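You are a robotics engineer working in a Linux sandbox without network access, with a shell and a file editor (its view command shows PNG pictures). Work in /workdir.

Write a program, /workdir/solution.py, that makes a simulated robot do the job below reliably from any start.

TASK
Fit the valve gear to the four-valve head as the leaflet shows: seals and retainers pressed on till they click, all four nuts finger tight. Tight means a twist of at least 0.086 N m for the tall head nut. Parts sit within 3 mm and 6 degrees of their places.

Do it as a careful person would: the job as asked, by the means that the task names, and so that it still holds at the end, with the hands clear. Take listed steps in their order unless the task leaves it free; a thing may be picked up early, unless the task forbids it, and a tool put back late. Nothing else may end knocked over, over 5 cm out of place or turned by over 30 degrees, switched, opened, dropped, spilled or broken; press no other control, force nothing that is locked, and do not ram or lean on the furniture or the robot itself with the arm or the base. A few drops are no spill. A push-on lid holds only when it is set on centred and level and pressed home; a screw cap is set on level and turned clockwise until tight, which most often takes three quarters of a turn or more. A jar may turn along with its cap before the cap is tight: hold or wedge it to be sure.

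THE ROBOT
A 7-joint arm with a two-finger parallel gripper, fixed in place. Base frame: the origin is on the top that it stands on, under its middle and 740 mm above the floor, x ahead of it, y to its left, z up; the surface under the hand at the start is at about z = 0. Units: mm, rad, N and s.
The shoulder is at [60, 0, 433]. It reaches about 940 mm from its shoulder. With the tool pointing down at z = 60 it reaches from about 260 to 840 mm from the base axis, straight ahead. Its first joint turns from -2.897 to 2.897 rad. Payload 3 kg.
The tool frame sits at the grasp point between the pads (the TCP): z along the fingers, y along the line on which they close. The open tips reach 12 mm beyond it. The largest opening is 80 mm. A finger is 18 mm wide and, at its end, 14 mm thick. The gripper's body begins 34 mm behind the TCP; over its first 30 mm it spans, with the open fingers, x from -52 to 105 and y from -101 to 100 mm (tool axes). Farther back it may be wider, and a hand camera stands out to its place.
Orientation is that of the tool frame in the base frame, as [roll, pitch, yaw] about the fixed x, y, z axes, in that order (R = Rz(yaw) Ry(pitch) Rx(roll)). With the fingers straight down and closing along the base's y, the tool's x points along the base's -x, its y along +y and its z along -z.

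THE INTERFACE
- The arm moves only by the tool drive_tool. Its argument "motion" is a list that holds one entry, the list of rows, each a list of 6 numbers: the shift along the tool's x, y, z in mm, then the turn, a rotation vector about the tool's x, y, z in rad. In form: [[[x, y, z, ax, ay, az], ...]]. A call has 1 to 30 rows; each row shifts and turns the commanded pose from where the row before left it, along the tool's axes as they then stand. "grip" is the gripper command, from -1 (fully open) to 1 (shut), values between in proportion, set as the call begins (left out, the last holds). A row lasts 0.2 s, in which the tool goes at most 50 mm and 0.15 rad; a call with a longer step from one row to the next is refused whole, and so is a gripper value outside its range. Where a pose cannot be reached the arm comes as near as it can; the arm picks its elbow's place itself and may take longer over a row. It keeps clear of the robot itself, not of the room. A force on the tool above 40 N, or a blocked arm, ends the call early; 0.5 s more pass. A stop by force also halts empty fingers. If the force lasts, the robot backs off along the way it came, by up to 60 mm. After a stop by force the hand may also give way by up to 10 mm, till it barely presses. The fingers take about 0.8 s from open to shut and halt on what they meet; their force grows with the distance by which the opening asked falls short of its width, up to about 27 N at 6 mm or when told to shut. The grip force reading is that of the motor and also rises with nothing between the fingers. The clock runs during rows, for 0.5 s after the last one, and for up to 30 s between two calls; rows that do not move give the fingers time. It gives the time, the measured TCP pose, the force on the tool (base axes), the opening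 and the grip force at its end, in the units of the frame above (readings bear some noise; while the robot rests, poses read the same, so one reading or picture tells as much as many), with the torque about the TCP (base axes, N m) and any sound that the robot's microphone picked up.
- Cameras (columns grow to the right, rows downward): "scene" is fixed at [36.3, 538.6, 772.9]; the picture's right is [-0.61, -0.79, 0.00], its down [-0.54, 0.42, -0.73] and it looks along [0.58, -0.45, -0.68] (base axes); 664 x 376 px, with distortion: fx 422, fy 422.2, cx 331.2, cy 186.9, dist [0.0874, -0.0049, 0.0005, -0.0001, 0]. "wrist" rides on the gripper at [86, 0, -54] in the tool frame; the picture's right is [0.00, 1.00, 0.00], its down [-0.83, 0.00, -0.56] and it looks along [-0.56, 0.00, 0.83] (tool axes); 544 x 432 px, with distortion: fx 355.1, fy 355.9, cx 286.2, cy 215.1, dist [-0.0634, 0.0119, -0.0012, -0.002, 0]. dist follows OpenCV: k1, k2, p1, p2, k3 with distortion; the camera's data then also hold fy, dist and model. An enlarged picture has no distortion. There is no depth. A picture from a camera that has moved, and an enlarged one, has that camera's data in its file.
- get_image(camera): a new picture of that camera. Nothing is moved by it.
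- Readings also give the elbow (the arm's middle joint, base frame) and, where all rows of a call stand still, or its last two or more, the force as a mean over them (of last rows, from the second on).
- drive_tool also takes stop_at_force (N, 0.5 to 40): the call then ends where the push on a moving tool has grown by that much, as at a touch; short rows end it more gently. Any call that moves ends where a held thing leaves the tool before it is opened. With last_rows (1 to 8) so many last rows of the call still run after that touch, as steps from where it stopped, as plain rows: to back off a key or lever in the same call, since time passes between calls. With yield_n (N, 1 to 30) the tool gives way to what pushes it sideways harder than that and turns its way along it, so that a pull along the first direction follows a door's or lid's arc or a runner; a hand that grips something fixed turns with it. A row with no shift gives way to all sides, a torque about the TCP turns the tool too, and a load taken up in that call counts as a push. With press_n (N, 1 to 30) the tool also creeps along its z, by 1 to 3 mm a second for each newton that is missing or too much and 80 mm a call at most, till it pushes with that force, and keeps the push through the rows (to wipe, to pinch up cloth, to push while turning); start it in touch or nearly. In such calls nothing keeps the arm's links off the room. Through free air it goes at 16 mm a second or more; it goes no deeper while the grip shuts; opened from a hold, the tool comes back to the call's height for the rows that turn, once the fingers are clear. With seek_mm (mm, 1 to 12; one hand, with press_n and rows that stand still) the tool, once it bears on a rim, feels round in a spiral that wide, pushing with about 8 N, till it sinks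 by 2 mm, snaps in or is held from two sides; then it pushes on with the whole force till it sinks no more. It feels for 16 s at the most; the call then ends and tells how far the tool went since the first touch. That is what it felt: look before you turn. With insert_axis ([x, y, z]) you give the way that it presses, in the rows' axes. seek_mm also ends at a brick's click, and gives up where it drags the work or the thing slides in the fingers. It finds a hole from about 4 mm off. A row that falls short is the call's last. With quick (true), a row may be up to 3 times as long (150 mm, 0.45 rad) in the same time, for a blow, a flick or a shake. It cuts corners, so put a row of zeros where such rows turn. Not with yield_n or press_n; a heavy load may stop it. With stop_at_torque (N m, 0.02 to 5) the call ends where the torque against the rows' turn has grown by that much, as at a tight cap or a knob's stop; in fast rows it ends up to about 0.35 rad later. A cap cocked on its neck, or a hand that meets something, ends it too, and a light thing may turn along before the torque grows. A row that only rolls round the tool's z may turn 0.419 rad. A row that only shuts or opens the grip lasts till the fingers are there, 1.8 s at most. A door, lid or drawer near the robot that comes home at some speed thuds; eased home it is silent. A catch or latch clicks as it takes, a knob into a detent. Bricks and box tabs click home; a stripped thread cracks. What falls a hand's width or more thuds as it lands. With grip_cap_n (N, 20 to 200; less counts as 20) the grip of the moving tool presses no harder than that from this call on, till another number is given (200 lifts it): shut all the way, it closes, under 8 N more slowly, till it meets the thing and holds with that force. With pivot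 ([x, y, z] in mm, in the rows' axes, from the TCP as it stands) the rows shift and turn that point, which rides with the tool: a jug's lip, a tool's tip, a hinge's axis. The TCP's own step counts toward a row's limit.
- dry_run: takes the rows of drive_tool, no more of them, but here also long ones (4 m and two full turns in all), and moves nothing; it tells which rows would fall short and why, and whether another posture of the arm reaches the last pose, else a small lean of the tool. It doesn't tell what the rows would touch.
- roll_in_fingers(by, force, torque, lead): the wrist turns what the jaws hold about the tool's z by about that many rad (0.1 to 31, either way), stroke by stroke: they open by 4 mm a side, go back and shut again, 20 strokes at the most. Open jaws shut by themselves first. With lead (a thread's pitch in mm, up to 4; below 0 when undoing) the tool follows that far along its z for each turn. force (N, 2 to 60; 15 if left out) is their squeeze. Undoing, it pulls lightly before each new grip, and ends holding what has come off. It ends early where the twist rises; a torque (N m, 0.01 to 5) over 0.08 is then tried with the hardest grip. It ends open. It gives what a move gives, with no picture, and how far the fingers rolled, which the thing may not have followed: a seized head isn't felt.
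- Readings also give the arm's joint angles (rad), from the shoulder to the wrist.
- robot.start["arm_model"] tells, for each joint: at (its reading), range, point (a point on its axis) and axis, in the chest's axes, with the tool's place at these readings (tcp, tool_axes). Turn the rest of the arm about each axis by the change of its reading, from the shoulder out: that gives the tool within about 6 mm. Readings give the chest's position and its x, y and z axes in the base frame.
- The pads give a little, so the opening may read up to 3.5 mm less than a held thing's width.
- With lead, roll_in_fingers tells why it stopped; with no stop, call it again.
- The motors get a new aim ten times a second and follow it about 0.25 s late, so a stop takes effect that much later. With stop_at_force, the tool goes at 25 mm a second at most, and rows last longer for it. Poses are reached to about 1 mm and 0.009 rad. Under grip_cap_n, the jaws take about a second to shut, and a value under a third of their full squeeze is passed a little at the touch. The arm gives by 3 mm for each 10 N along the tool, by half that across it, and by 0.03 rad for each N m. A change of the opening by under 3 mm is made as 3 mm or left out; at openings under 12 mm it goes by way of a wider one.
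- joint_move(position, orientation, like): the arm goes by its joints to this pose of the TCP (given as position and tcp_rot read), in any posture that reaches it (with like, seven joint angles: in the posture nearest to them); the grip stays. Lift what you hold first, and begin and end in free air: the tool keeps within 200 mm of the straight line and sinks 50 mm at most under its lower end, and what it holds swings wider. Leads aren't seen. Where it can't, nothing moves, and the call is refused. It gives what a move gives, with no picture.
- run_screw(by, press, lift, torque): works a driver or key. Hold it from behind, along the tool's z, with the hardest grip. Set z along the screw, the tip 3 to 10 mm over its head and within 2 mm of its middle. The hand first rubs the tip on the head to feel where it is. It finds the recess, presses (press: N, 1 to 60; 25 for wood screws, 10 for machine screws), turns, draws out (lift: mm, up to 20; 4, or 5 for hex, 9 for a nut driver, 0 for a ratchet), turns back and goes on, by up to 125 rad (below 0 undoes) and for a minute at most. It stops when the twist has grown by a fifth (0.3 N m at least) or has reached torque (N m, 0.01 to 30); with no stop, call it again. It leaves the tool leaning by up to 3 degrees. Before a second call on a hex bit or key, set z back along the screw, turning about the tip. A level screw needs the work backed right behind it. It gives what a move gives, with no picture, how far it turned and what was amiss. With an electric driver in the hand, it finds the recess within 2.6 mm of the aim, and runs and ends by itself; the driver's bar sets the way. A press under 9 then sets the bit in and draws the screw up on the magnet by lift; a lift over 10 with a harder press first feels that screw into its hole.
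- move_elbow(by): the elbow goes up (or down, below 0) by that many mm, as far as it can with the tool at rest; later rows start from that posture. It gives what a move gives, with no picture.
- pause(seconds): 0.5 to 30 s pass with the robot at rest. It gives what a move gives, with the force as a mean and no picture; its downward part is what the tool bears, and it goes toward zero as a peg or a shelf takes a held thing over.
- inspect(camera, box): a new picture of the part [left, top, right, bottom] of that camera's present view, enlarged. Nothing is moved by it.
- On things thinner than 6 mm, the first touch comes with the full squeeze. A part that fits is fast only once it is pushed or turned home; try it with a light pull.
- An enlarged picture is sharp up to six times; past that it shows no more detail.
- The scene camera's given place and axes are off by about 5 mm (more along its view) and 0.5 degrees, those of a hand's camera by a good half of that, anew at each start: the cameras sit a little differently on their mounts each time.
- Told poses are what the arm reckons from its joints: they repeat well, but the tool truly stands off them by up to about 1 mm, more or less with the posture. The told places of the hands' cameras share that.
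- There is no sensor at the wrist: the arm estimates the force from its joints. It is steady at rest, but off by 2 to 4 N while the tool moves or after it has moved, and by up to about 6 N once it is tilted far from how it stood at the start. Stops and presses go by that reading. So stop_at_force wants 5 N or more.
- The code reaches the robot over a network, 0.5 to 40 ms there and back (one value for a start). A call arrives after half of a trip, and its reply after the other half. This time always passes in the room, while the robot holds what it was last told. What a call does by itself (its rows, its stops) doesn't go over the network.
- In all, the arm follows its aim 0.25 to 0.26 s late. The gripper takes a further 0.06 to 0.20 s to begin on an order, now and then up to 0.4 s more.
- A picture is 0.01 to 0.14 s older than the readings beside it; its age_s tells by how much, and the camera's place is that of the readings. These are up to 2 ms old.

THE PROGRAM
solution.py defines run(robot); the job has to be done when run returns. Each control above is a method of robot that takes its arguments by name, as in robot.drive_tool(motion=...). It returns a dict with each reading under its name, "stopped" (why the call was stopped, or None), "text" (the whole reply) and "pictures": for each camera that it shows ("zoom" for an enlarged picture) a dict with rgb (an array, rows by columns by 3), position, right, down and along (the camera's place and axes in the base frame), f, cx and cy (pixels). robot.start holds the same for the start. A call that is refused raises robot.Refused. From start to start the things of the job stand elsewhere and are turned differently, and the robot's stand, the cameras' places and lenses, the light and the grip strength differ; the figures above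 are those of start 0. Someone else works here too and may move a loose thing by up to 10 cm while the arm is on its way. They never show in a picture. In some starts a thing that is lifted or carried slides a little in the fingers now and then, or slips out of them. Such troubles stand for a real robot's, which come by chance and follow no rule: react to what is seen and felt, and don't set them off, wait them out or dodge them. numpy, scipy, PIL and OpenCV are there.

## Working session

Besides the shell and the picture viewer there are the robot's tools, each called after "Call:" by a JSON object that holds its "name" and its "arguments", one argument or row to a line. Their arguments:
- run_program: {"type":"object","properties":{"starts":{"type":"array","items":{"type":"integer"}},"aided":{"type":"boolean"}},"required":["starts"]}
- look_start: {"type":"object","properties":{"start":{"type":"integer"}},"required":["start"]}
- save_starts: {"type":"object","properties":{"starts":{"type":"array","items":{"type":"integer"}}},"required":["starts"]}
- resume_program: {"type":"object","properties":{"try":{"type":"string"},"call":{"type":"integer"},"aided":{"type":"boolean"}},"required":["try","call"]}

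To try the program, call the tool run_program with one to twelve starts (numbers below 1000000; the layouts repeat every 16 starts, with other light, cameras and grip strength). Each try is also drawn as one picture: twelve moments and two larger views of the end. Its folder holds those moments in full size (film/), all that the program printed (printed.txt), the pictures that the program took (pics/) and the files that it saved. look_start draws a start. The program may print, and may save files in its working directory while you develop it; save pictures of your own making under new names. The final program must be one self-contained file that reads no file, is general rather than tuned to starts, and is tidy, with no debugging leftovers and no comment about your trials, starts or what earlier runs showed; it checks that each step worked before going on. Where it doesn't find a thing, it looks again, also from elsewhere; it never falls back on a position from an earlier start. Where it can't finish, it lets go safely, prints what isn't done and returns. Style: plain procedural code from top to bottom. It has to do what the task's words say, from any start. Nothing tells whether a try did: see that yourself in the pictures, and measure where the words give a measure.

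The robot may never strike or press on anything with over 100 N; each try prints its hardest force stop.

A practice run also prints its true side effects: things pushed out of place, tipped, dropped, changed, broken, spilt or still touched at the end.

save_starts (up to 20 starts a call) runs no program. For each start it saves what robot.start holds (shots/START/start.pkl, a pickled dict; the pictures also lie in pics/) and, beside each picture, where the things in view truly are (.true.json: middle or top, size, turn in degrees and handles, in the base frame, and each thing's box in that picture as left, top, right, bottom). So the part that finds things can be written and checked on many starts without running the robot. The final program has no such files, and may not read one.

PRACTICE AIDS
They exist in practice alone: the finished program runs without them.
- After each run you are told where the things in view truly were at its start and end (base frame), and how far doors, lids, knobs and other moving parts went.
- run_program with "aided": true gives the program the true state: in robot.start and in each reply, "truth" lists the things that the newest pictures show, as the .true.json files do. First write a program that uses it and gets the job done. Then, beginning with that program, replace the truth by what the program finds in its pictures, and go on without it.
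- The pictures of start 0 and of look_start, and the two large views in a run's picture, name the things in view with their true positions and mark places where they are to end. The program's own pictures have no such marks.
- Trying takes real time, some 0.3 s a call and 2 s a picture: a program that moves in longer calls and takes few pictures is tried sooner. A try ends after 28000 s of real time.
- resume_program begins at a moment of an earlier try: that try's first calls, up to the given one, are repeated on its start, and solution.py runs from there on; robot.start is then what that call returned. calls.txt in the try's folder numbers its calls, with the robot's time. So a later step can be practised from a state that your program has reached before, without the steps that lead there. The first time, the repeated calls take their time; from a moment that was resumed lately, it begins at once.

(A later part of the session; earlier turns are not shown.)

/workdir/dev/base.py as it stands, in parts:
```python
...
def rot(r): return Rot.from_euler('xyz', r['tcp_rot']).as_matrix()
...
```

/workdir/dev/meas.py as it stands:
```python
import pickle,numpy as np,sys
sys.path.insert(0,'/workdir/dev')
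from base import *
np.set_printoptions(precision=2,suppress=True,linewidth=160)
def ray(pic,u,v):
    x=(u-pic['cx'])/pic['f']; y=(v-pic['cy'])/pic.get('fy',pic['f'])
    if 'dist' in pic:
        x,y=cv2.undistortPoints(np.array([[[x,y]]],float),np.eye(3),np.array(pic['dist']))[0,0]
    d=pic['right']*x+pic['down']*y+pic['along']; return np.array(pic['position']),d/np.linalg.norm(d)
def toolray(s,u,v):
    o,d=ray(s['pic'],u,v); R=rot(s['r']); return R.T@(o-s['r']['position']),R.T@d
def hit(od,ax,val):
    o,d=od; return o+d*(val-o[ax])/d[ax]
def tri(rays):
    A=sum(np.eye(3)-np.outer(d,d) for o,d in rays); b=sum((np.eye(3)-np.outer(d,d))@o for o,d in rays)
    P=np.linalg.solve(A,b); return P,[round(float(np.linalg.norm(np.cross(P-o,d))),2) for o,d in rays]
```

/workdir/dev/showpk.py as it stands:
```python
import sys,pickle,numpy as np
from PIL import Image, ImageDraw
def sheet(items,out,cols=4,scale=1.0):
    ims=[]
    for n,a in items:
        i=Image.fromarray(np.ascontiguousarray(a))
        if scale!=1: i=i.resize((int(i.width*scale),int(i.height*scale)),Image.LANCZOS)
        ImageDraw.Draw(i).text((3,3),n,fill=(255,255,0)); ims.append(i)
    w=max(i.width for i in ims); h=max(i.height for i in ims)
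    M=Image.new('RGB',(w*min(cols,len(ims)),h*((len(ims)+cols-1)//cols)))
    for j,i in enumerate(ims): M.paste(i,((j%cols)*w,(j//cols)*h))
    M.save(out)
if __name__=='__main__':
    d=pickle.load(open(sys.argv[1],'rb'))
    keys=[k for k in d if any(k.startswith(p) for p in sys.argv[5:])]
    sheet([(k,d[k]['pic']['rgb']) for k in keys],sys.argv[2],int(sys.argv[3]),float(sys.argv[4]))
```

View /tmp/m.png

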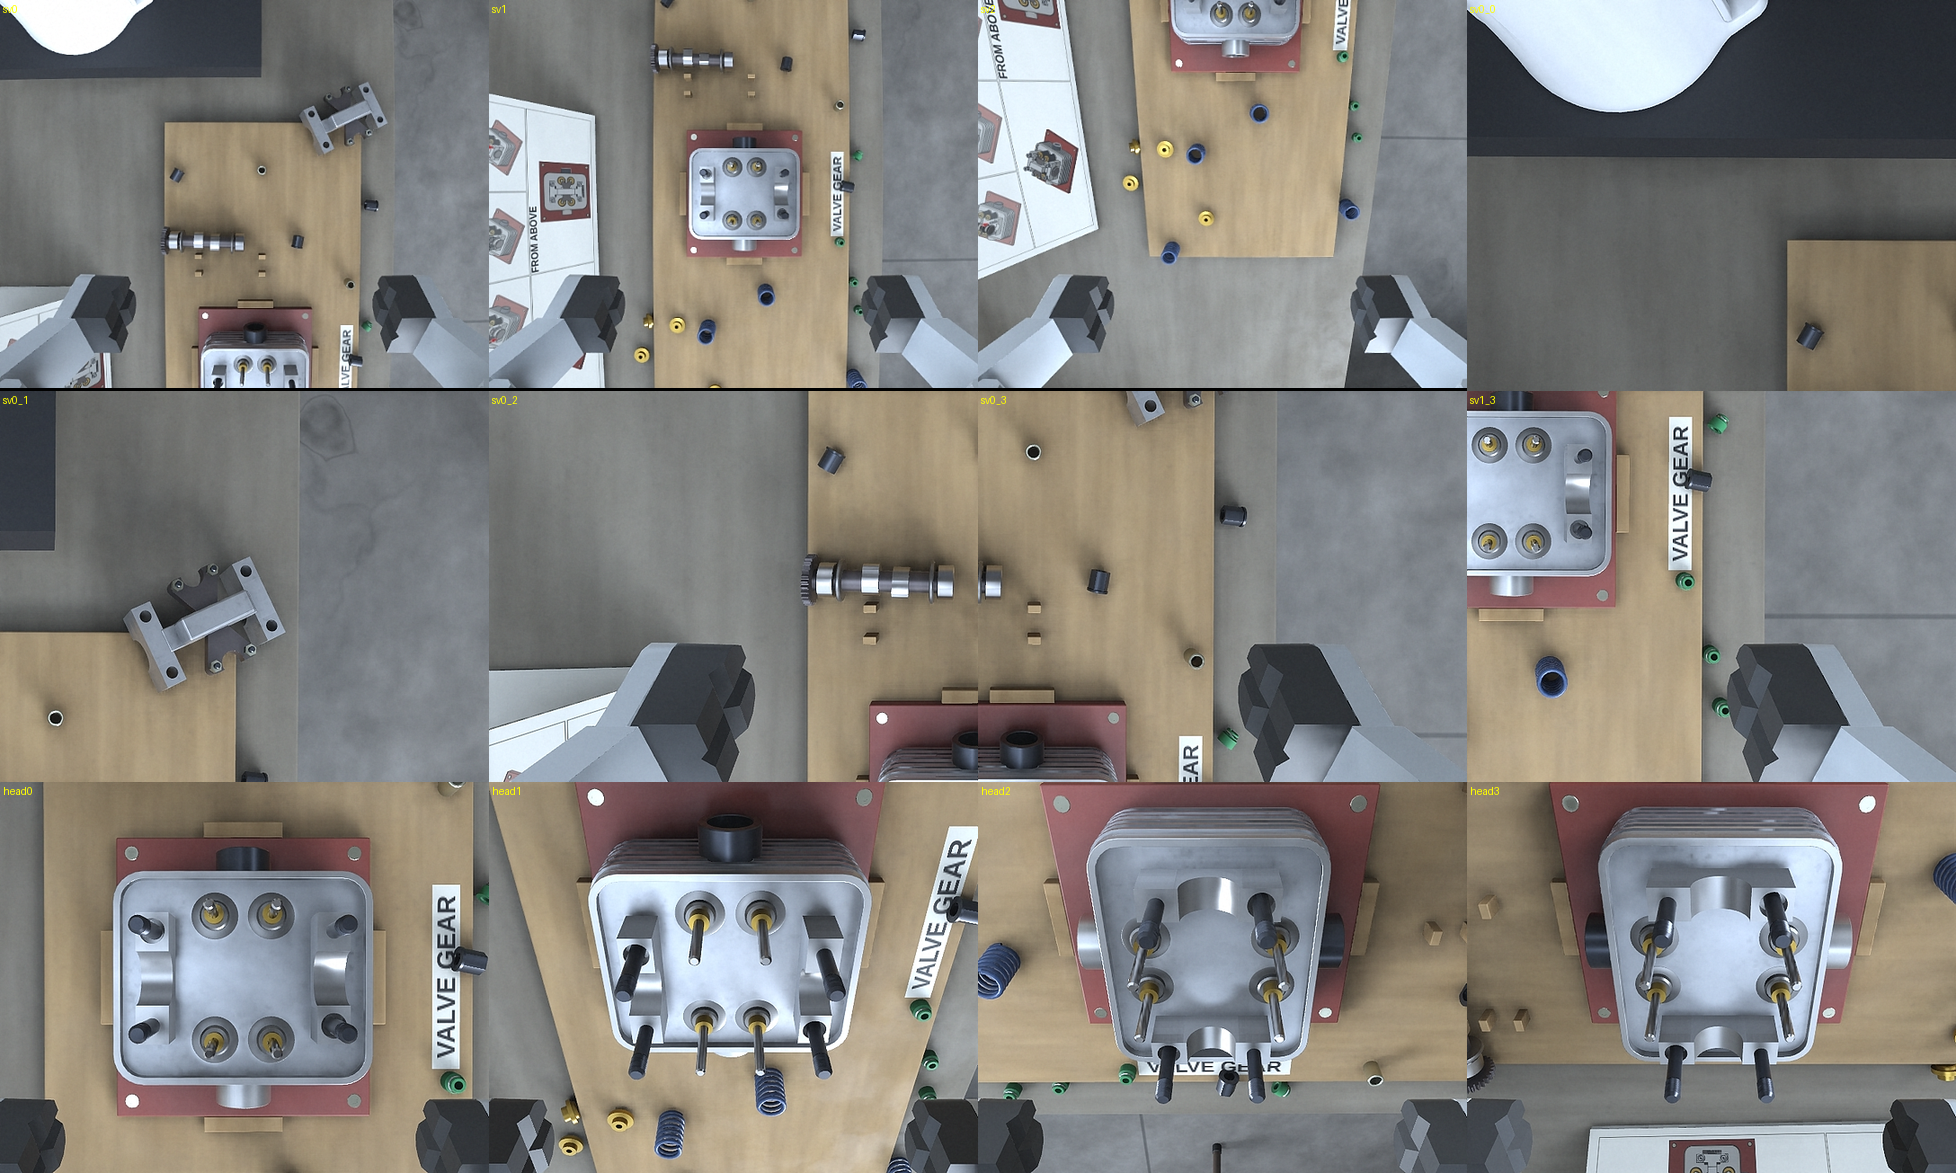

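```bash
cd /workdir
cat > dev/vis.py <<'EOF'
def pose(p=(0, 0, 0), R=np.eye(3)):
    T = np.eye(4); T[:3, :3] = R; T[:3, 3] = p
    return T
def turn(axis, angle):
    return Rot.from_euler(axis, angle).as_matrix()
def apply(T, P):
    return np.asarray(P, float) @ T[:3, :3].T + T[:3, 3]
def unit(v):
    return v / (np.linalg.norm(v, axis=-1, keepdims=True) + 1e-12)

def loft(lo, hi, rims=(1, 1), sides=True, T=np.eye(4)):
    """A convex solid between two like polygons: its edges (ends, face normals, sharp or not) and its face planes."""
    lo, hi = apply(T, lo), apply(T, hi)
    mid = (lo.mean(0) + hi.mean(0)) / 2
    lo2, hi2 = np.roll(lo, -1, 0), np.roll(hi, -1, 0)
    side = unit(np.cross(hi2 - lo, hi - lo2))
    side *= np.sign(np.sum(side * (lo + hi2 - 2 * mid), 1))[:, None]
    up = unit(np.cross(lo - lo.mean(0), lo2 - lo.mean(0)).sum(0))
    up = np.tile(up * np.sign(up @ (hi.mean(0) - mid)), (len(lo), 1))
    before = np.roll(side, 1, 0)
    sharp = np.sum(side * before, 1) < 0.8
    groups = [(lo, lo2, side, -up, sharp | True), (hi, hi2, side, up, sharp | True), (lo, hi, side, before, sharp)]
    edges = [np.c_[g] for g, wanted in zip(groups, (*rims, sides)) if wanted]
    normals = np.r_[side, -up[:1], up[:1]]
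    return np.concatenate(edges + [np.zeros((0, 13))]), np.c_[normals, np.sum(normals * np.r_[lo, lo[:1], hi[:1]], 1)]
def circle(r, z, at=(0, 0), n=32):
    a = np.arange(n) * 2 * np.pi / n
    return np.c_[at[0] + r * np.cos(a), at[1] + r * np.sin(a), np.full(n, float(z))]
def cone(r0, z0, r1, z1, at=(0, 0), n=32, **kw):
    return loft(circle(r0, z0, at, n), circle(r1, z1, at, n), **kw)
def prism(outline, z0, z1, **kw):
    return loft(*(np.c_[outline, np.full(len(outline), float(z))] for z in (z0, z1)), **kw)
def block(x0, x1, y0, y1, z0, z1, **kw):
    return prism([(x0, y0), (x1, y0), (x1, y1), (x0, y1)], z0, z1, **kw)
def line(points, facing, closed=False, T=np.eye(4)):
    """A drawn edge on a face, such as a hole's rim."""
    P = apply(T, points)
    a, b = (P, np.roll(P, -1, 0)) if closed else (P[:-1], P[1:])
    n = np.tile(T[:3, :3] @ facing, (len(a), 1))
    return np.c_[a, b, n, n, np.ones(len(a))], None
def ring(r, z, facing=1, at=(0, 0), **kw):
    return line(circle(r, z, at), (0, 0, facing), True, **kw)
def model(pieces, step=1.0):
    E = np.concatenate([e for e, _ in pieces])
    length = np.linalg.norm(E[:, 3:6] - E[:, :3], axis=1)
    count = np.maximum(1, np.floor(length / step + 0.4321)).astype(int)
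    i = np.repeat(np.arange(len(E)), count)
    t = (np.concatenate([np.arange(c) for c in count]) + 0.5) / count[i]
    E, span = E[i], (E[:, 3:6] - E[:, :3])[i]
    return dict(P=E[:, :3] + span * t[:, None], D=span / count[i, None], N1=E[:, 6:9], N2=E[:, 9:12], sharp=E[:, 12] > 0,
                solids=[s for _, s in pieces if s is not None])
def hidden(P, eye, solids, slack=0.12):
    out = np.zeros(len(P), bool)
    for s in solids:
        a, b = P @ s[:, :3].T - s[:, 3] + slack, s[:, :3] @ eye - s[:, 3] + slack
        t = a / (a - b + 1e-12)
        first, last = np.where(a > b, t, 0).max(1), np.where(a < b, t, 1).min(1)
        out |= np.maximum(first, 0) < np.minimum(last, 1)
    return out
def project(pic, P):
    c = (np.atleast_2d(P) - pic['T'][:3, 3]) @ pic['T'][:3, :3]
    return c[:, :2] / np.maximum(c[:, 2:], 1) * pic['f'] + pic['c'], c[:, 2]
def sight(pic, uv):
    return unit(np.c_[(np.atleast_2d(uv) - pic['c']) / pic['f'], np.ones(np.size(uv) // 2)] @ pic['T'][:3, :3].T)
def outline(M, T, pic, index=None):
    """The model's edge points that this picture shows: index, place, pixel, normal, length in mm and pixels per mm."""
    if index is None:
        eye = apply(np.linalg.inv(T), pic['T'][:3, 3])
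        d = eye - M['P']
        f1, f2 = np.sum(M['N1'] * d, 1) > 0, np.sum(M['N2'] * d, 1) > 0
        index = np.flatnonzero(np.where(M['sharp'], f1 | f2, f1 != f2))
        uv, z = project(pic, apply(T, M['P'][index]))
        index = index[np.all((uv > 3) & (uv < np.array(pic['rgb'].shape[1::-1]) - 4), 1) & (z > 20)]
        index = index[~hidden(M['P'][index], eye, M['solids'])]
        index = index[~hidden(apply(T, M['P'][index]), pic['T'][:3, 3], pic['screens'])]
    X = apply(T, M['P'][index])
    uv, z = project(pic, X)
    t = project(pic, X + M['D'][index] @ T[:3, :3].T * 0.01)[0] - uv
    scale = pic['f'] / np.maximum(z, 1)
    return index, X, uv, unit(t[:, ::-1] * (1, -1)), np.linalg.norm(t, axis=1) * 100 / scale, scale
def smooth(pic, sigma):
    key = ('smooth', round(sigma * 2) / 2)
    if key not in pic:
        pic[key] = cv2.GaussianBlur(np.log(pic['rgb'].astype(np.float32) + 25), (0, 0), max(key[1], 0.7))
    return pic[key]
def sample(im, uv):
    uv = uv.astype(np.float32)
    return cv2.remap(im, uv[..., 0], uv[..., 1], cv2.INTER_LINEAR, borderMode=cv2.BORDER_REPLICATE)
def snap(pic, uv, n, reach):
    """Offset along each normal to the likeliest edge within reach (pixels), and how clear that edge is."""
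    step = max(reach / 7, 0.5)
    k = np.arange(-12, 13) * step
    side = n[:, None, ::-1] * (1, -1) * max(step, 1.0)
    grid = uv[:, None] + n[:, None] * k[:, None]
    key = ('level', round(step * 0.8))
    if key not in pic:
        pic[key] = cv2.GaussianBlur(pic['rgb'].astype(np.float32), (0, 0), max(key[1], 0.7))
    a, b, c = (sample(pic[key], grid + side * s) for s in (-1, 0, 1))
    m = (a + b + c) / 3
    across = np.linalg.norm(m[:, 2:] - m[:, :-2], axis=2)
    along = np.linalg.norm(a - c, axis=2)[:, 1:-1] * min(step, 1.0)
    g = np.maximum(across - along, 0) / (m[:, 1:-1].mean(2) + 25) / min(step, 1.0)
    peak = (across[:, 1:-1] >= across[:, 2:]) & (across[:, 1:-1] >= across[:, :-2])
    clear = g[:, 1:-1] ** 2 / (g[:, 1:-1] ** 2 + 0.07 ** 2)
    j = (peak * clear * (g[:, 1:-1] + 1e-6) ** 0.25 * np.exp(-(k[2:-2] / reach) ** 2)).argmax(1)
    r = np.arange(len(j))
    l, o, h = across[r, j], across[r, j + 1], across[r, j + 2]
    return k[j + 2] + step * np.clip(0.5 * (l - h) / (l - 2 * o + h - 1e-9), -0.5, 0.5), (clear * peak)[r, j]
def fit(M, T, pics, reaches, loose=(20, 20, 20, 1, 1, 1), axes=np.eye(3)):
    """Pull the pose onto the pictures' edges. loose: how far it may shift (mm) and turn (rad) along the given axes."""
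    T, total = T.copy(), np.zeros(6)
    prior = 1 / np.array(loose, float) ** 2
    for reach in reaches:
        J, e, w, tol = [], [], [], []
        for pic in pics:
            _, X, uv, n, length, scale = outline(M, T, pic)
            if len(X) < 5:
                continue
            span = max(reach * np.median(scale), 1.5)
            off, clear = snap(pic, uv, n, span)
            g = np.c_[n, -np.sum(n * (uv - pic['c']), 1) / pic['f']] @ pic['T'][:3, :3].T
            J.append(np.c_[g @ axes, np.cross(X - T[:3, 3], g) @ axes])
            e.append(off / scale); tol.append(0.45 * span / scale)
            w.append(clear * length / (0.2 ** 2 + (1.5 / scale) ** 2 + (0.5 * reach) ** 2))
        if not J:
            break
        J, e, w, tol = map(np.concatenate, (J, e, w, tol))
        d = np.zeros(6)
        for soft in (2, 1.4, 1, 1):
            ww = w / (1 + ((e - J @ d) / tol / soft) ** 2) ** 2
            d = np.linalg.solve(J.T * ww @ J + np.diag(prior), J.T * ww @ e - prior * total)
        total += d
        T = pose(T[:3, 3] + axes @ d[:3], Rot.from_rotvec(axes @ d[3:]).as_matrix() @ T[:3, :3])
    return T
def agreement(M, T, pics, tol=0.25):
    """Length of model edge (mm) that the pictures confirm, and the length that they should show."""
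    found = total = 0.0
    for pic in pics:
        _, X, uv, n, length, scale = outline(M, T, pic)
        if len(X) >= 5:
            span = max(tol * np.median(scale), 1.0)
            off, clear = snap(pic, uv, n, span * 1.5)
            found += np.sum(length * clear * np.exp(-0.5 * (off / span) ** 2))
            total += length.sum()
    return found, total + 1e-6
def grain(pic, shrink):
    """Edge directions (doubled angle) of the picture, shrunk by that factor."""
    key = ('grain', round(shrink, 2))
    if key not in pic:
        im = cv2.resize(pic['rgb'].astype(np.float32), None, fx=1 / key[1], fy=1 / key[1], interpolation=cv2.INTER_AREA)
        im = cv2.GaussianBlur(np.log(im + 25), (0, 0), 0.7)
        gx, gy = cv2.Sobel(im, -1, 1, 0, scale=0.25), cv2.Sobel(im, -1, 0, 1, scale=0.25)
        xx, yy, xy = (gx * gx).sum(2), (gy * gy).sum(2), (gx * gy).sum(2)
        pic[key] = np.dstack([xx - yy, 2 * xy]) / (xx + yy + 0.12 ** 2)[..., None]
    return pic[key], key[1]
def slide(M, T, pic, radius, density=2.0):
    """Best level shift of this pose within radius (mm), by matching edge directions."""
    _, X, uv, n, length, scale = outline(M, T, pic)
    if len(X) < 10:
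        return -1e9, T
    G, k = grain(pic, max(1.0, round(np.median(scale) / density * 2) / 2))
    q = (uv + 0.5) / k - 0.5
    r = int(radius * np.median(scale) / k) + 1
    lo = np.floor(q.min(0)).astype(int)
    size = np.ceil(q.max(0)).astype(int) - lo + 2
    stamp = np.zeros((size[1], size[0], 2), np.float32)
    i = np.round(q - lo).astype(int)
    np.add.at(stamp, (i[:, 1], i[:, 0]), np.c_[n[:, 0] ** 2 - n[:, 1] ** 2, 2 * n[:, 0] * n[:, 1]] * length[:, None])
    area = cv2.warpAffine(G, np.float32([[1, 0, r - lo[0]], [0, 1, r - lo[1]]]), tuple(map(int, size + 2 * r)), flags=cv2.INTER_NEAREST)
    _, best, _, at = cv2.minMaxLoc(cv2.matchTemplate(area, stamp, cv2.TM_CCORR))
    d = sight(pic, project(pic, T[:3, 3])[0] + (np.array(at) - r) * k)[0]
    eye = pic['T'][:3, 3]
    return best - 0.25 * length.sum(), pose(eye + d * (T[2, 3] - eye[2]) / d[2], T[:3, :3])
EOF
cat > dev/dv.py <<'EOF'
import sys; sys.path.insert(0,'/workdir/dev')
from meas import *
from showpk import sheet
exec(open('/workdir/dev/vis.py').read())
def mk(s, fix=np.eye(4)):
    """fix: tool-frame correction of the camera"""
    p=s['pic']; tool=pose(s['r']['position'],rot(s['r']))
    T=pose(p['position'],Rot.from_matrix(np.c_[p['right'],p['down'],p['along']]).as_matrix())
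    rgb=p['rgb']
    if 'dist' in p:
        K=np.array([[p['f'],0,p['cx']],[0,p['fy'],p['cy']],[0,0,1]]); K2=K.copy(); K2[1,1]=p['f']
        rgb=cv2.undistort(rgb,K,np.array(p['dist']),None,K2)
    return dict(rgb=rgb,f=p['f'],c=np.array([p['cx'],p['cy']]),T=tool@fix@np.linalg.inv(tool)@T,tool=tool,gap=s['r']['finger_gap'],screens=[])
def draw(pic,items,k=1,col=(255,0,255)):
    im=cv2.resize(pic['rgb'],None,fx=k,fy=k,interpolation=cv2.INTER_CUBIC)
    for M,T in items:
        for u,v in outline(M,T,pic)[2]:
            cv2.circle(im,(int(((u+.5)*k-.5)*16),int(((v+.5)*k-.5)*16)),12,col,-1,cv2.LINE_AA,4)
    return im
def load(i): return pickle.load(open(f'/workdir/data/s{i}.pkl','rb'))
def vec(T): return np.r_[T[:3,3],Rot.from_matrix(T[:3,:3]).as_rotvec()]
def unvec(v): return pose(v[:3],Rot.from_rotvec(v[3:]).as_matrix())
def shapefit(make,par,obs,reaches,free=None,loose=None,verbose=True):
    """obs: list of [T, [pics], arg]; joint fit of the shape parameters and the poses"""
    names=list(free or par)
    for reach in reaches:
        H=np.eye(len(names))*0.3; b=np.zeros(len(names)); back=[]; cache={}
        for o in obs:
            T,pics,arg=o
            Js,Jp,e,w=[],[],[],[]
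            for pic in pics:
                a=arg(pic) if callable(arg) else arg
                if a not in cache:
                    M=make(par,a); Ms=[make({**par,n:par[n]+1e-5},a)['P'] for n in names]
                    cache[a]=M,[(m-M['P'])/1e-5 if m.shape==M['P'].shape else 0*M['P'] for m in Ms]
                M,dP=cache[a]
                i,X,uv,n,length,scale=outline(M,T,pic)
                if len(i)<5: continue
                span=max(reach*np.median(scale),1.5); off,clear=snap(pic,uv,n,span)
                g=np.c_[n,-np.sum(n*(uv-pic['c']),1)/pic['f']]@pic['T'][:3,:3].T
                Jp.append(np.c_[g,np.cross(X-T[:3,3],g)]); gl=g@T[:3,:3]
                Js.append(np.stack([np.sum(gl*d[i],1) for d in dP],1)); e.append(off/scale)
                w.append(clear*length/(1+(off/span/0.7)**2)**2*25)
            Js,Jp,e,w=map(np.concatenate,(Js,Jp,e,w))
            A=np.linalg.inv(Jp.T*w@Jp+np.diag(1/np.array(loose or (5,5,5,.1,.1,.1))**2)); B=Jp.T*w@Js; c=Jp.T*w@e
            H+=Js.T*w@Js-B.T@A@B; b+=Js.T*w@e-B.T@A@c; back.append((A,B,c))
        d=np.linalg.solve(H,b)
        for n,v in zip(names,d): par[n]+=v
        for o,(A,B,c) in zip(obs,back):
            x=A@(c-B@d); o[0]=pose(o[0][:3,3]+x[:3],Rot.from_rotvec(x[3:]).as_matrix()@o[0][:3,:3])
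    sd=np.sqrt(np.diag(np.linalg.inv(H)))
    if verbose: print(' '.join('%s=%.2f(%.2f)'%(n,par[n],s) for n,s in zip(names,sd)))
    return par
EOF
cat > dev/t_fing.py <<'EOF'
from dv import *
def pads(p,gap):
    out=[]
    for s in (-1,1):
        T=np.diag([1.,s,1,1]); T[1,3]=s*gap/2
        X=8.65; Z=-5.4
        out+= [line([(p['x'],p['i']+0.5,Z),(p['x'],p['o']-0.5,Z)],(1,0,-1),T=T),
               line([(p['x'],p['o'],Z+0.7),(p['x'],p['o2'],8)],(1,0,0),T=T),
               line([(p['x'],p['i'],Z),(p['gw'],p['i'],Z),(0,p['gd'],Z),(-p['gw'],p['i'],Z),(-p['x'],p['i'],Z),(-p['x'],p['o']-1.5,Z)],(0,0,-1),T=T),
               line([(p['x'],p['i'],Z),(p['x'],p['i'],p['gz']-p['gw']),(p['x'],p['gd'],p['gz']),(p['x'],p['i'],p['gz']+p['gw']),(p['x'],p['i'],8)],(1,0,0),T=T),
               line([(p['tx'],p['i']+1,p['tz']),(p['tx'],p['o']-1,p['tz'])],(1,0,1),T=T),
               line([(p['x'],p['f'],Z+1.5),(p['x'],p['f2'],8)],(1,0,0),T=T),
               ]
    return model(out,0.5)
if __name__=='__main__':
    p=dict(x=8.65,i=0.,o=9.2,o2=9.2,gw=2.3,gd=1.45,gz=3.3,tx=7.3,tz=10.5,f=14.3,f2=14.3)
    d=pickle.load(open('/workdir/runs/006_start0/survey.pkl','rb'))
    pics=[mk(d[k]) for k in d if k[:2] in('gl','gr')]
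    T=pics[0]['tool']@pose((-4.85,-5.28,1.85))
    obs=[[T,pics,lambda pic:pic['gap']]]
    shapefit(pads,p,obs,[0.8,0.5,0.3,0.3,0.2,0.2,.15,.15],free=[k for k in p if k!='tx'])
    print(np.round(vec(np.linalg.inv(pics[0]['tool'])@obs[0][0]),4))
    sheet([('',draw(pic,[(pads(p,pic['gap']),obs[0][0])],1.5)) for pic in (pics[0],pics[1])],'/tmp/m.png',2)
EOF
cd dev && python3 t_fing.py
```

```text
x=8.73(0.08) i=-0.06(0.02) o=9.39(0.05) o2=9.42(0.05) gw=2.21(0.10) gd=1.50(0.07) gz=3.36(0.07) tz=10.90(0.05) f=14.23(0.06) f2=14.12(0.07)
[-4.73 -5.25  1.77 -0.   -0.01  0.01]
```

View /tmp/m.png

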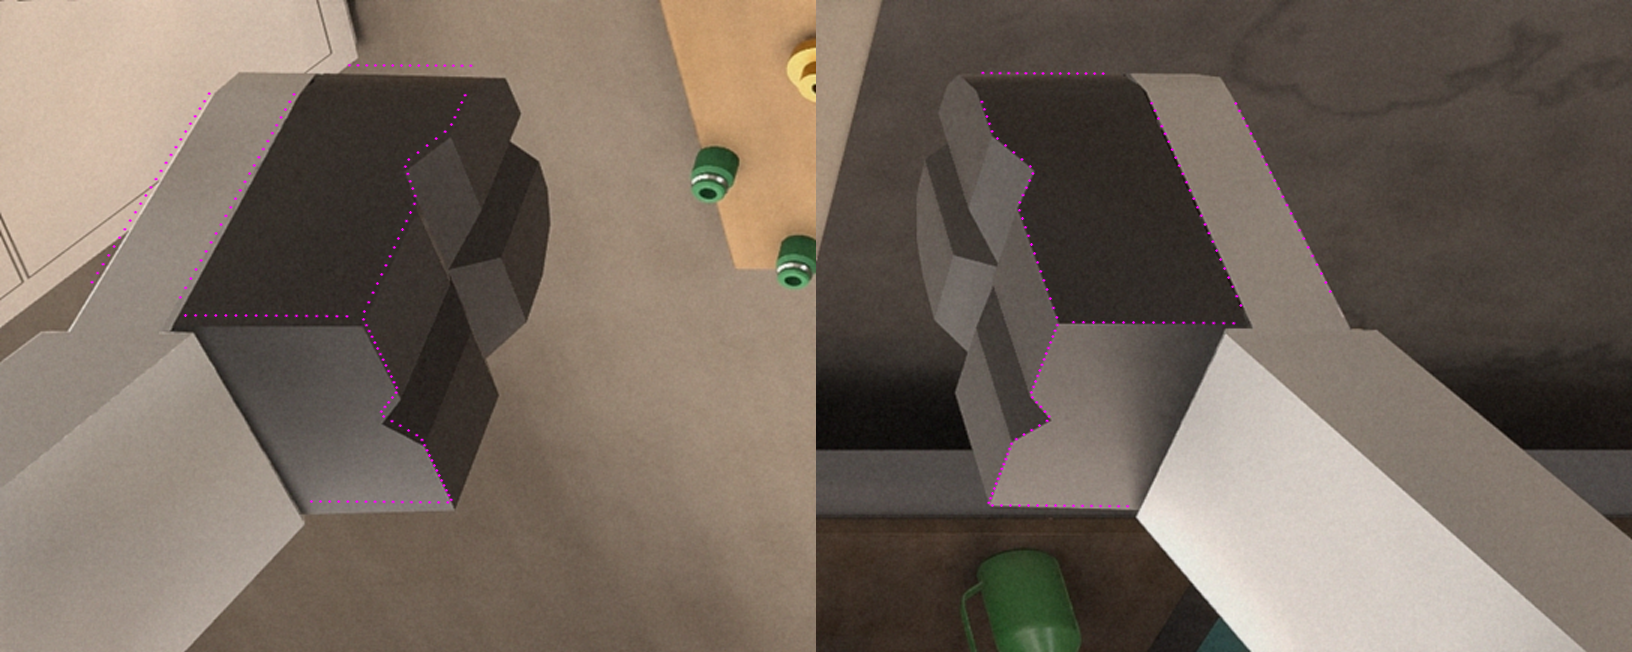

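```bash
cd /workdir/dev; cat >> dv.py <<'EOF'
np.set_printoptions(precision=3,suppress=True,linewidth=160)
def intool(pic): return {**pic,'T':np.linalg.inv(pic['tool'])@pic['T']}
EOF
sed -i "s/pics=\[mk(d\[k\]) for/pics=[intool(mk(d[k])) for/; s/T=pics\[0\]\['tool'\]@pose/T=pose/; s/print(np.round(vec(np.linalg.inv(pics\[0\]\['tool'\])@obs\[0\]\[0\]),4))/print(vec(obs[0][0]),[vec(q['T']) for q in pics[::2]])/" t_fing.py; python3 t_fing.py
```

```text
x=8.77(0.08) i=-0.03(0.02) o=9.42(0.05) o2=9.47(0.05) gw=2.22(0.10) gd=1.55(0.07) gz=3.37(0.06) tz=10.96(0.05) f=14.34(0.06) f2=14.18(0.06)
[-5.023 -5.232  1.77  -0.002 -0.009 -0.002] [array([ 86.294,   0.176, -53.672,  -0.467,  -0.468,   1.521]), array([ 86.393,   0.082, -53.573,  -0.467,  -0.468,   1.521]), array([ 86.393,   0.082, -53.573,  -0.467,  -0.468,   1.521]), array([ 86.393,   0.082, -53.573,  -0.467,  -0.468,   1.521]), array([ 86.393,   0.082, -53.573,  -0.467,  -0.468,   1.521])]
```

View /tmp/m.png

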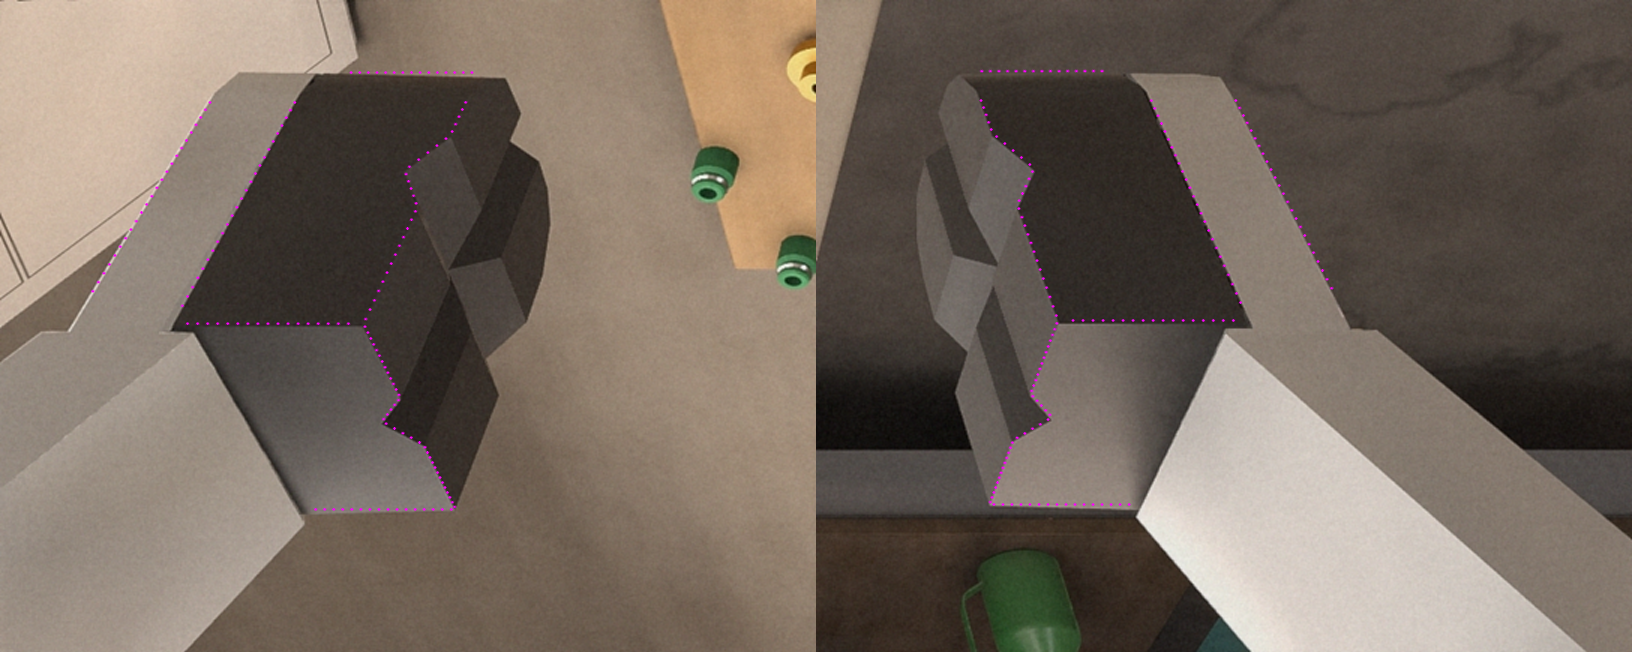

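```bash
cd /workdir/dev; cat > t_fing2.py <<'EOF'
from dv import *
from t_fing import pads
p=dict(x=8.77,i=-0.03,o=9.42,o2=9.47,gw=2.22,gd=1.55,gz=3.37,tx=7.3,tz=10.96,f=14.34,f2=14.18)
obs=[];ims=[]
for i in range(16):
    d=load(i)
    st=d['start']; p0=intool(mk(dict(pic=st['pictures']['wrist'],r=st)))
    if 'fl' not in d: print(i,'none',vec(p0['T'])); continue
    pics=[intool(mk(d[k])) for k in('fl','fr')]
    p1=intool(mk(d['sv1']))
    for q in pics+[p1]: q['T']=p0['T']
    M=pads(p,pics[0]['gap'])
    c=[slide(M,pose((0,0,z)),p1,12,4) for z in (-9,-6,-3,0,3,6,9)]
    s,T=max(c,key=lambda x:x[0])
    T=fit(M,T,pics,[1.5,1,0.7,0.4,0.25,0.15,0.15],(5,5,5,.02,.02,.02))
    print(i,np.round([x[0] for x in c]),vec(T),np.round(agreement(M,T,pics,0.12)),vec(p0['T']),round(st['pictures']['wrist']['f']),pics[0]['gap'])
    obs.append([T,pics,pics[0]['gap']]); ims.append((str(i),draw(pics[0],[(M,T)])))
shapefit(pads,p,obs,[.2,.15,.15],free=[k for k in p if k not in('tx','x')])
print(np.mean([vec(o[0]) for o in obs],0),np.std([vec(o[0]) for o in obs],0))
sheet(ims,'/tmp/m.png',5,0.6)
EOF
python3 t_fing2.py
```

```text
0 [ 4.  6.  1. 24. 28. 37. 14.] [-12.906  -5.683   7.681   0.002   0.006   0.   ] [ 43. 146.] [ 86.608   0.05  -53.827  -0.467  -0.469   1.519] 355 80.0
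1 [10. 10. 55. 28. 14.  0.  2.] [ 1.538  1.088 -1.351 -0.003  0.    -0.009] [123. 148.] [ 86.192   0.217 -54.073  -0.468  -0.466   1.518] 355 80.1
2 [ 4. 14. 14. 73. 34. 19.  3.] [ 2.468 -0.935  1.704 -0.001 -0.001  0.001] [106. 129.] [ 86.2    -0.031 -54.1    -0.468  -0.467   1.52 ] 355 80.0
3 [ 5.  7.  7. 28. 73. 22. 13.] [-1.61  -1.644  1.661 -0.002 -0.003 -0.002] [125. 147.] [ 86.1    -0.087 -53.9    -0.469  -0.468   1.52 ] 355 80.1
4 [15. 15. 67. 27.  9. -2. -3.] [ 0.983  0.016 -2.89  -0.    -0.     0.001] [127. 149.] [ 86.109  -0.369 -53.528  -0.467  -0.469   1.52 ] 355 80.0
5 [27. 21.  5. -2. -7. -6. -5.] [12.164 -0.522 -9.674  0.008 -0.003 -0.008] [ 36. 137.] [ 86.3    -0.327 -53.9    -0.468  -0.468   1.521] 355 79.9
6 [ 9. 13. 31. 67. 19.  8. -2.] [-0.286  1.949 -0.995 -0.001 -0.001 -0.002] [131. 148.] [ 86.1     0.105 -53.8    -0.468  -0.468   1.52 ] 355 80.0
7 [ 7.  9. 31. 37. 29.  0. -2.] [ 2.164  4.307 -0.294 -0.003  0.001 -0.001] [116. 148.] [ 86.6     0.283 -53.7    -0.468  -0.469   1.519] 355 80.0
8 [17. 12. 67. 21. 13. -2. -5.] [-0.258  2.533 -2.906  0.003 -0.003 -0.001] [123. 149.] [ 86.3     0.183 -54.1    -0.467  -0.469   1.518] 355 80.0
9 [10.  9.  7. 18. 66. 29. 18.] [ 0.618  1.333  3.521 -0.002 -0.001 -0.001] [109. 131.] [ 86.5     0.033 -53.8    -0.469  -0.466   1.52 ] 355 79.9
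10 [ 5.  7. 25. 31. 56. 21.  2.] [-2.109  0.921  0.649 -0.003  0.001  0.001] [127. 148.] [ 85.9     0.159 -53.9    -0.469  -0.47    1.52 ] 355 80.0
11 [ 6.  9.  2. 15. 52. 22. 16.] [-2.283 -0.219  2.392  0.002 -0.005 -0.004] [123. 147.] [ 85.999   0.351 -54.001  -0.467  -0.469   1.519] 355 79.9
12 [ 3.  1. -3.  1. 17. 23. 34.] [-13.751   2.854  10.217  -0.001   0.004   0.002] [ 36. 145.] [ 86.1    -0.327 -53.9    -0.469  -0.466   1.521] 355 80.1
13 [ 8.  8. 20. 32. 51. 17.  2.] [-1.643  1.385  0.895 -0.005 -0.001 -0.004] [119. 147.] [ 86.2     0.257 -54.     -0.467  -0.468   1.521] 355 79.9
14 [ 5.  5.  2.  9. 48. 30. 17.] [-1.364  1.027  3.216 -0.001  0.    -0.006] [114. 139.] [ 86.3     0.017 -54.     -0.469  -0.466   1.521] 355 79.9
15 [ 3.  7. 23. 40. 18. -3. -6.] [ 0.781 -1.164 -0.502 -0.003 -0.003 -0.004] [113. 148.] [ 86.     -0.119 -54.2    -0.467  -0.467   1.518] 355 80.0
i=-0.22(0.14) o=9.23(0.18) o2=9.26(0.19) gw=2.21(0.06) gd=1.37(0.15) gz=3.33(0.05) tz=10.86(0.08) f=14.13(0.19) f2=13.98(0.20)
[-0.625  0.449  0.636 -0.     0.001 -0.002] [5.696 2.213 4.32  0.002 0.007 0.005]
```

```bash
cd /workdir/dev; cat >> vis.py <<'EOF'
def search(M, guesses, pics, radius, reaches, keep=4, density=2.0, **kw):
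    """The pose that the pictures bear out best, with its worth and its confirmed share of edge."""
    ranked = sorted((slide(M, T, pics[0], radius, density) for T in guesses), key=lambda c: -c[0])
    out = []
    for _, T in ranked[:keep]:
        T = fit(M, T, pics, reaches, **kw)
        found, total = agreement(M, T, pics, reaches[-1])
        out.append((found - 0.4 * total, found / total, T))
    return max(out, key=lambda c: c[0])
EOF
cat > t_fing2.py <<'EOF'
from dv import *
from t_fing import pads
p=dict(x=8.77,i=-0.03,o=9.42,o2=9.47,gw=2.22,gd=1.55,gz=3.37,tx=7.3,tz=10.96,f=14.34,f2=14.18)
cal={}
for i in range(16):
    d=load(i)
    pics=[intool(mk(d[k])) for k in('fl','fr')]
    M=pads(p,80)
    s,f,T=search(M,[pose((0,0,z)) for z in np.arange(-9,10,1.5)],pics,12,[1.5,1,0.7,0.4,0.25,0.15,0.15],keep=13,density=4,loose=(5,5,5,.02,.02,.02))
    print(i,vec(T),round(f,2))
    cal[i]=dict(mount=pics[0]['T'],true=np.linalg.inv(T)@pics[0]['T'])
pickle.dump(cal,open('../data/cal.pkl','wb'))
EOF
python3 t_fing2.py
cat >> dv.py <<'EOF'
import os
CAL=pickle.load(open('/workdir/data/cal.pkl','rb'))
def cp(i,s):
    p=mk(s); p['tool']=p['T']@np.linalg.inv(CAL[i%16]['mount']); p['T']=p['tool']@CAL[i%16]['true']; return p
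def big(pic,out,k=2,grid=True):
    im=cv2.resize(pic['rgb'],None,fx=k,fy=k,interpolation=cv2.INTER_CUBIC); return im
EOF
python3 - <<'EOF'
from dv import *
d=load(2)
sheet([(k,big(cp(2,d[k]),None,1.8)) for k in ['head0','head1','head2','head3']],'/tmp/m.png',2)
print(d['head0']['pic']['rgb'].shape)
EOF
```

```text
0 [-5.305 -5.083  1.517 -0.001 -0.005 -0.   ] 0.83
1 [ 1.343  0.937 -1.489 -0.003  0.    -0.008] 0.86
2 [ 2.659 -0.819  1.856  0.    -0.001 -0.004] 0.85
3 [-1.567 -1.546  1.566 -0.001 -0.002 -0.003] 0.88
4 [ 0.75   0.478 -3.445 -0.001 -0.    -0.   ] 0.87
5 [ 5.478  0.069 -5.557 -0.006  0.     0.002] 0.77
6 [-0.453  2.153 -0.843 -0.    -0.001 -0.003] 0.9
7 [ 1.477  3.847 -0.583 -0.003  0.002 -0.002] 0.81
8 [-0.273  2.311 -2.792  0.004 -0.002 -0.   ] 0.85
9 [ 0.31   1.442  3.485 -0.    -0.001 -0.001] 0.84
10 [-2.268  0.946  0.616 -0.003  0.001  0.001] 0.88
11 [-2.259 -0.495  2.839  0.002 -0.006 -0.004] 0.86
12 [-5.527  2.839  3.696 -0.004 -0.006 -0.001] 0.87
13 [-2.022  1.176  0.821 -0.005 -0.002 -0.005] 0.83
14 [-1.725  0.983  3.173 -0.002  0.    -0.006] 0.84
15 [ 0.631 -1.176 -0.181 -0.004 -0.003 -0.002] 0.79
(435, 544, 3)
```

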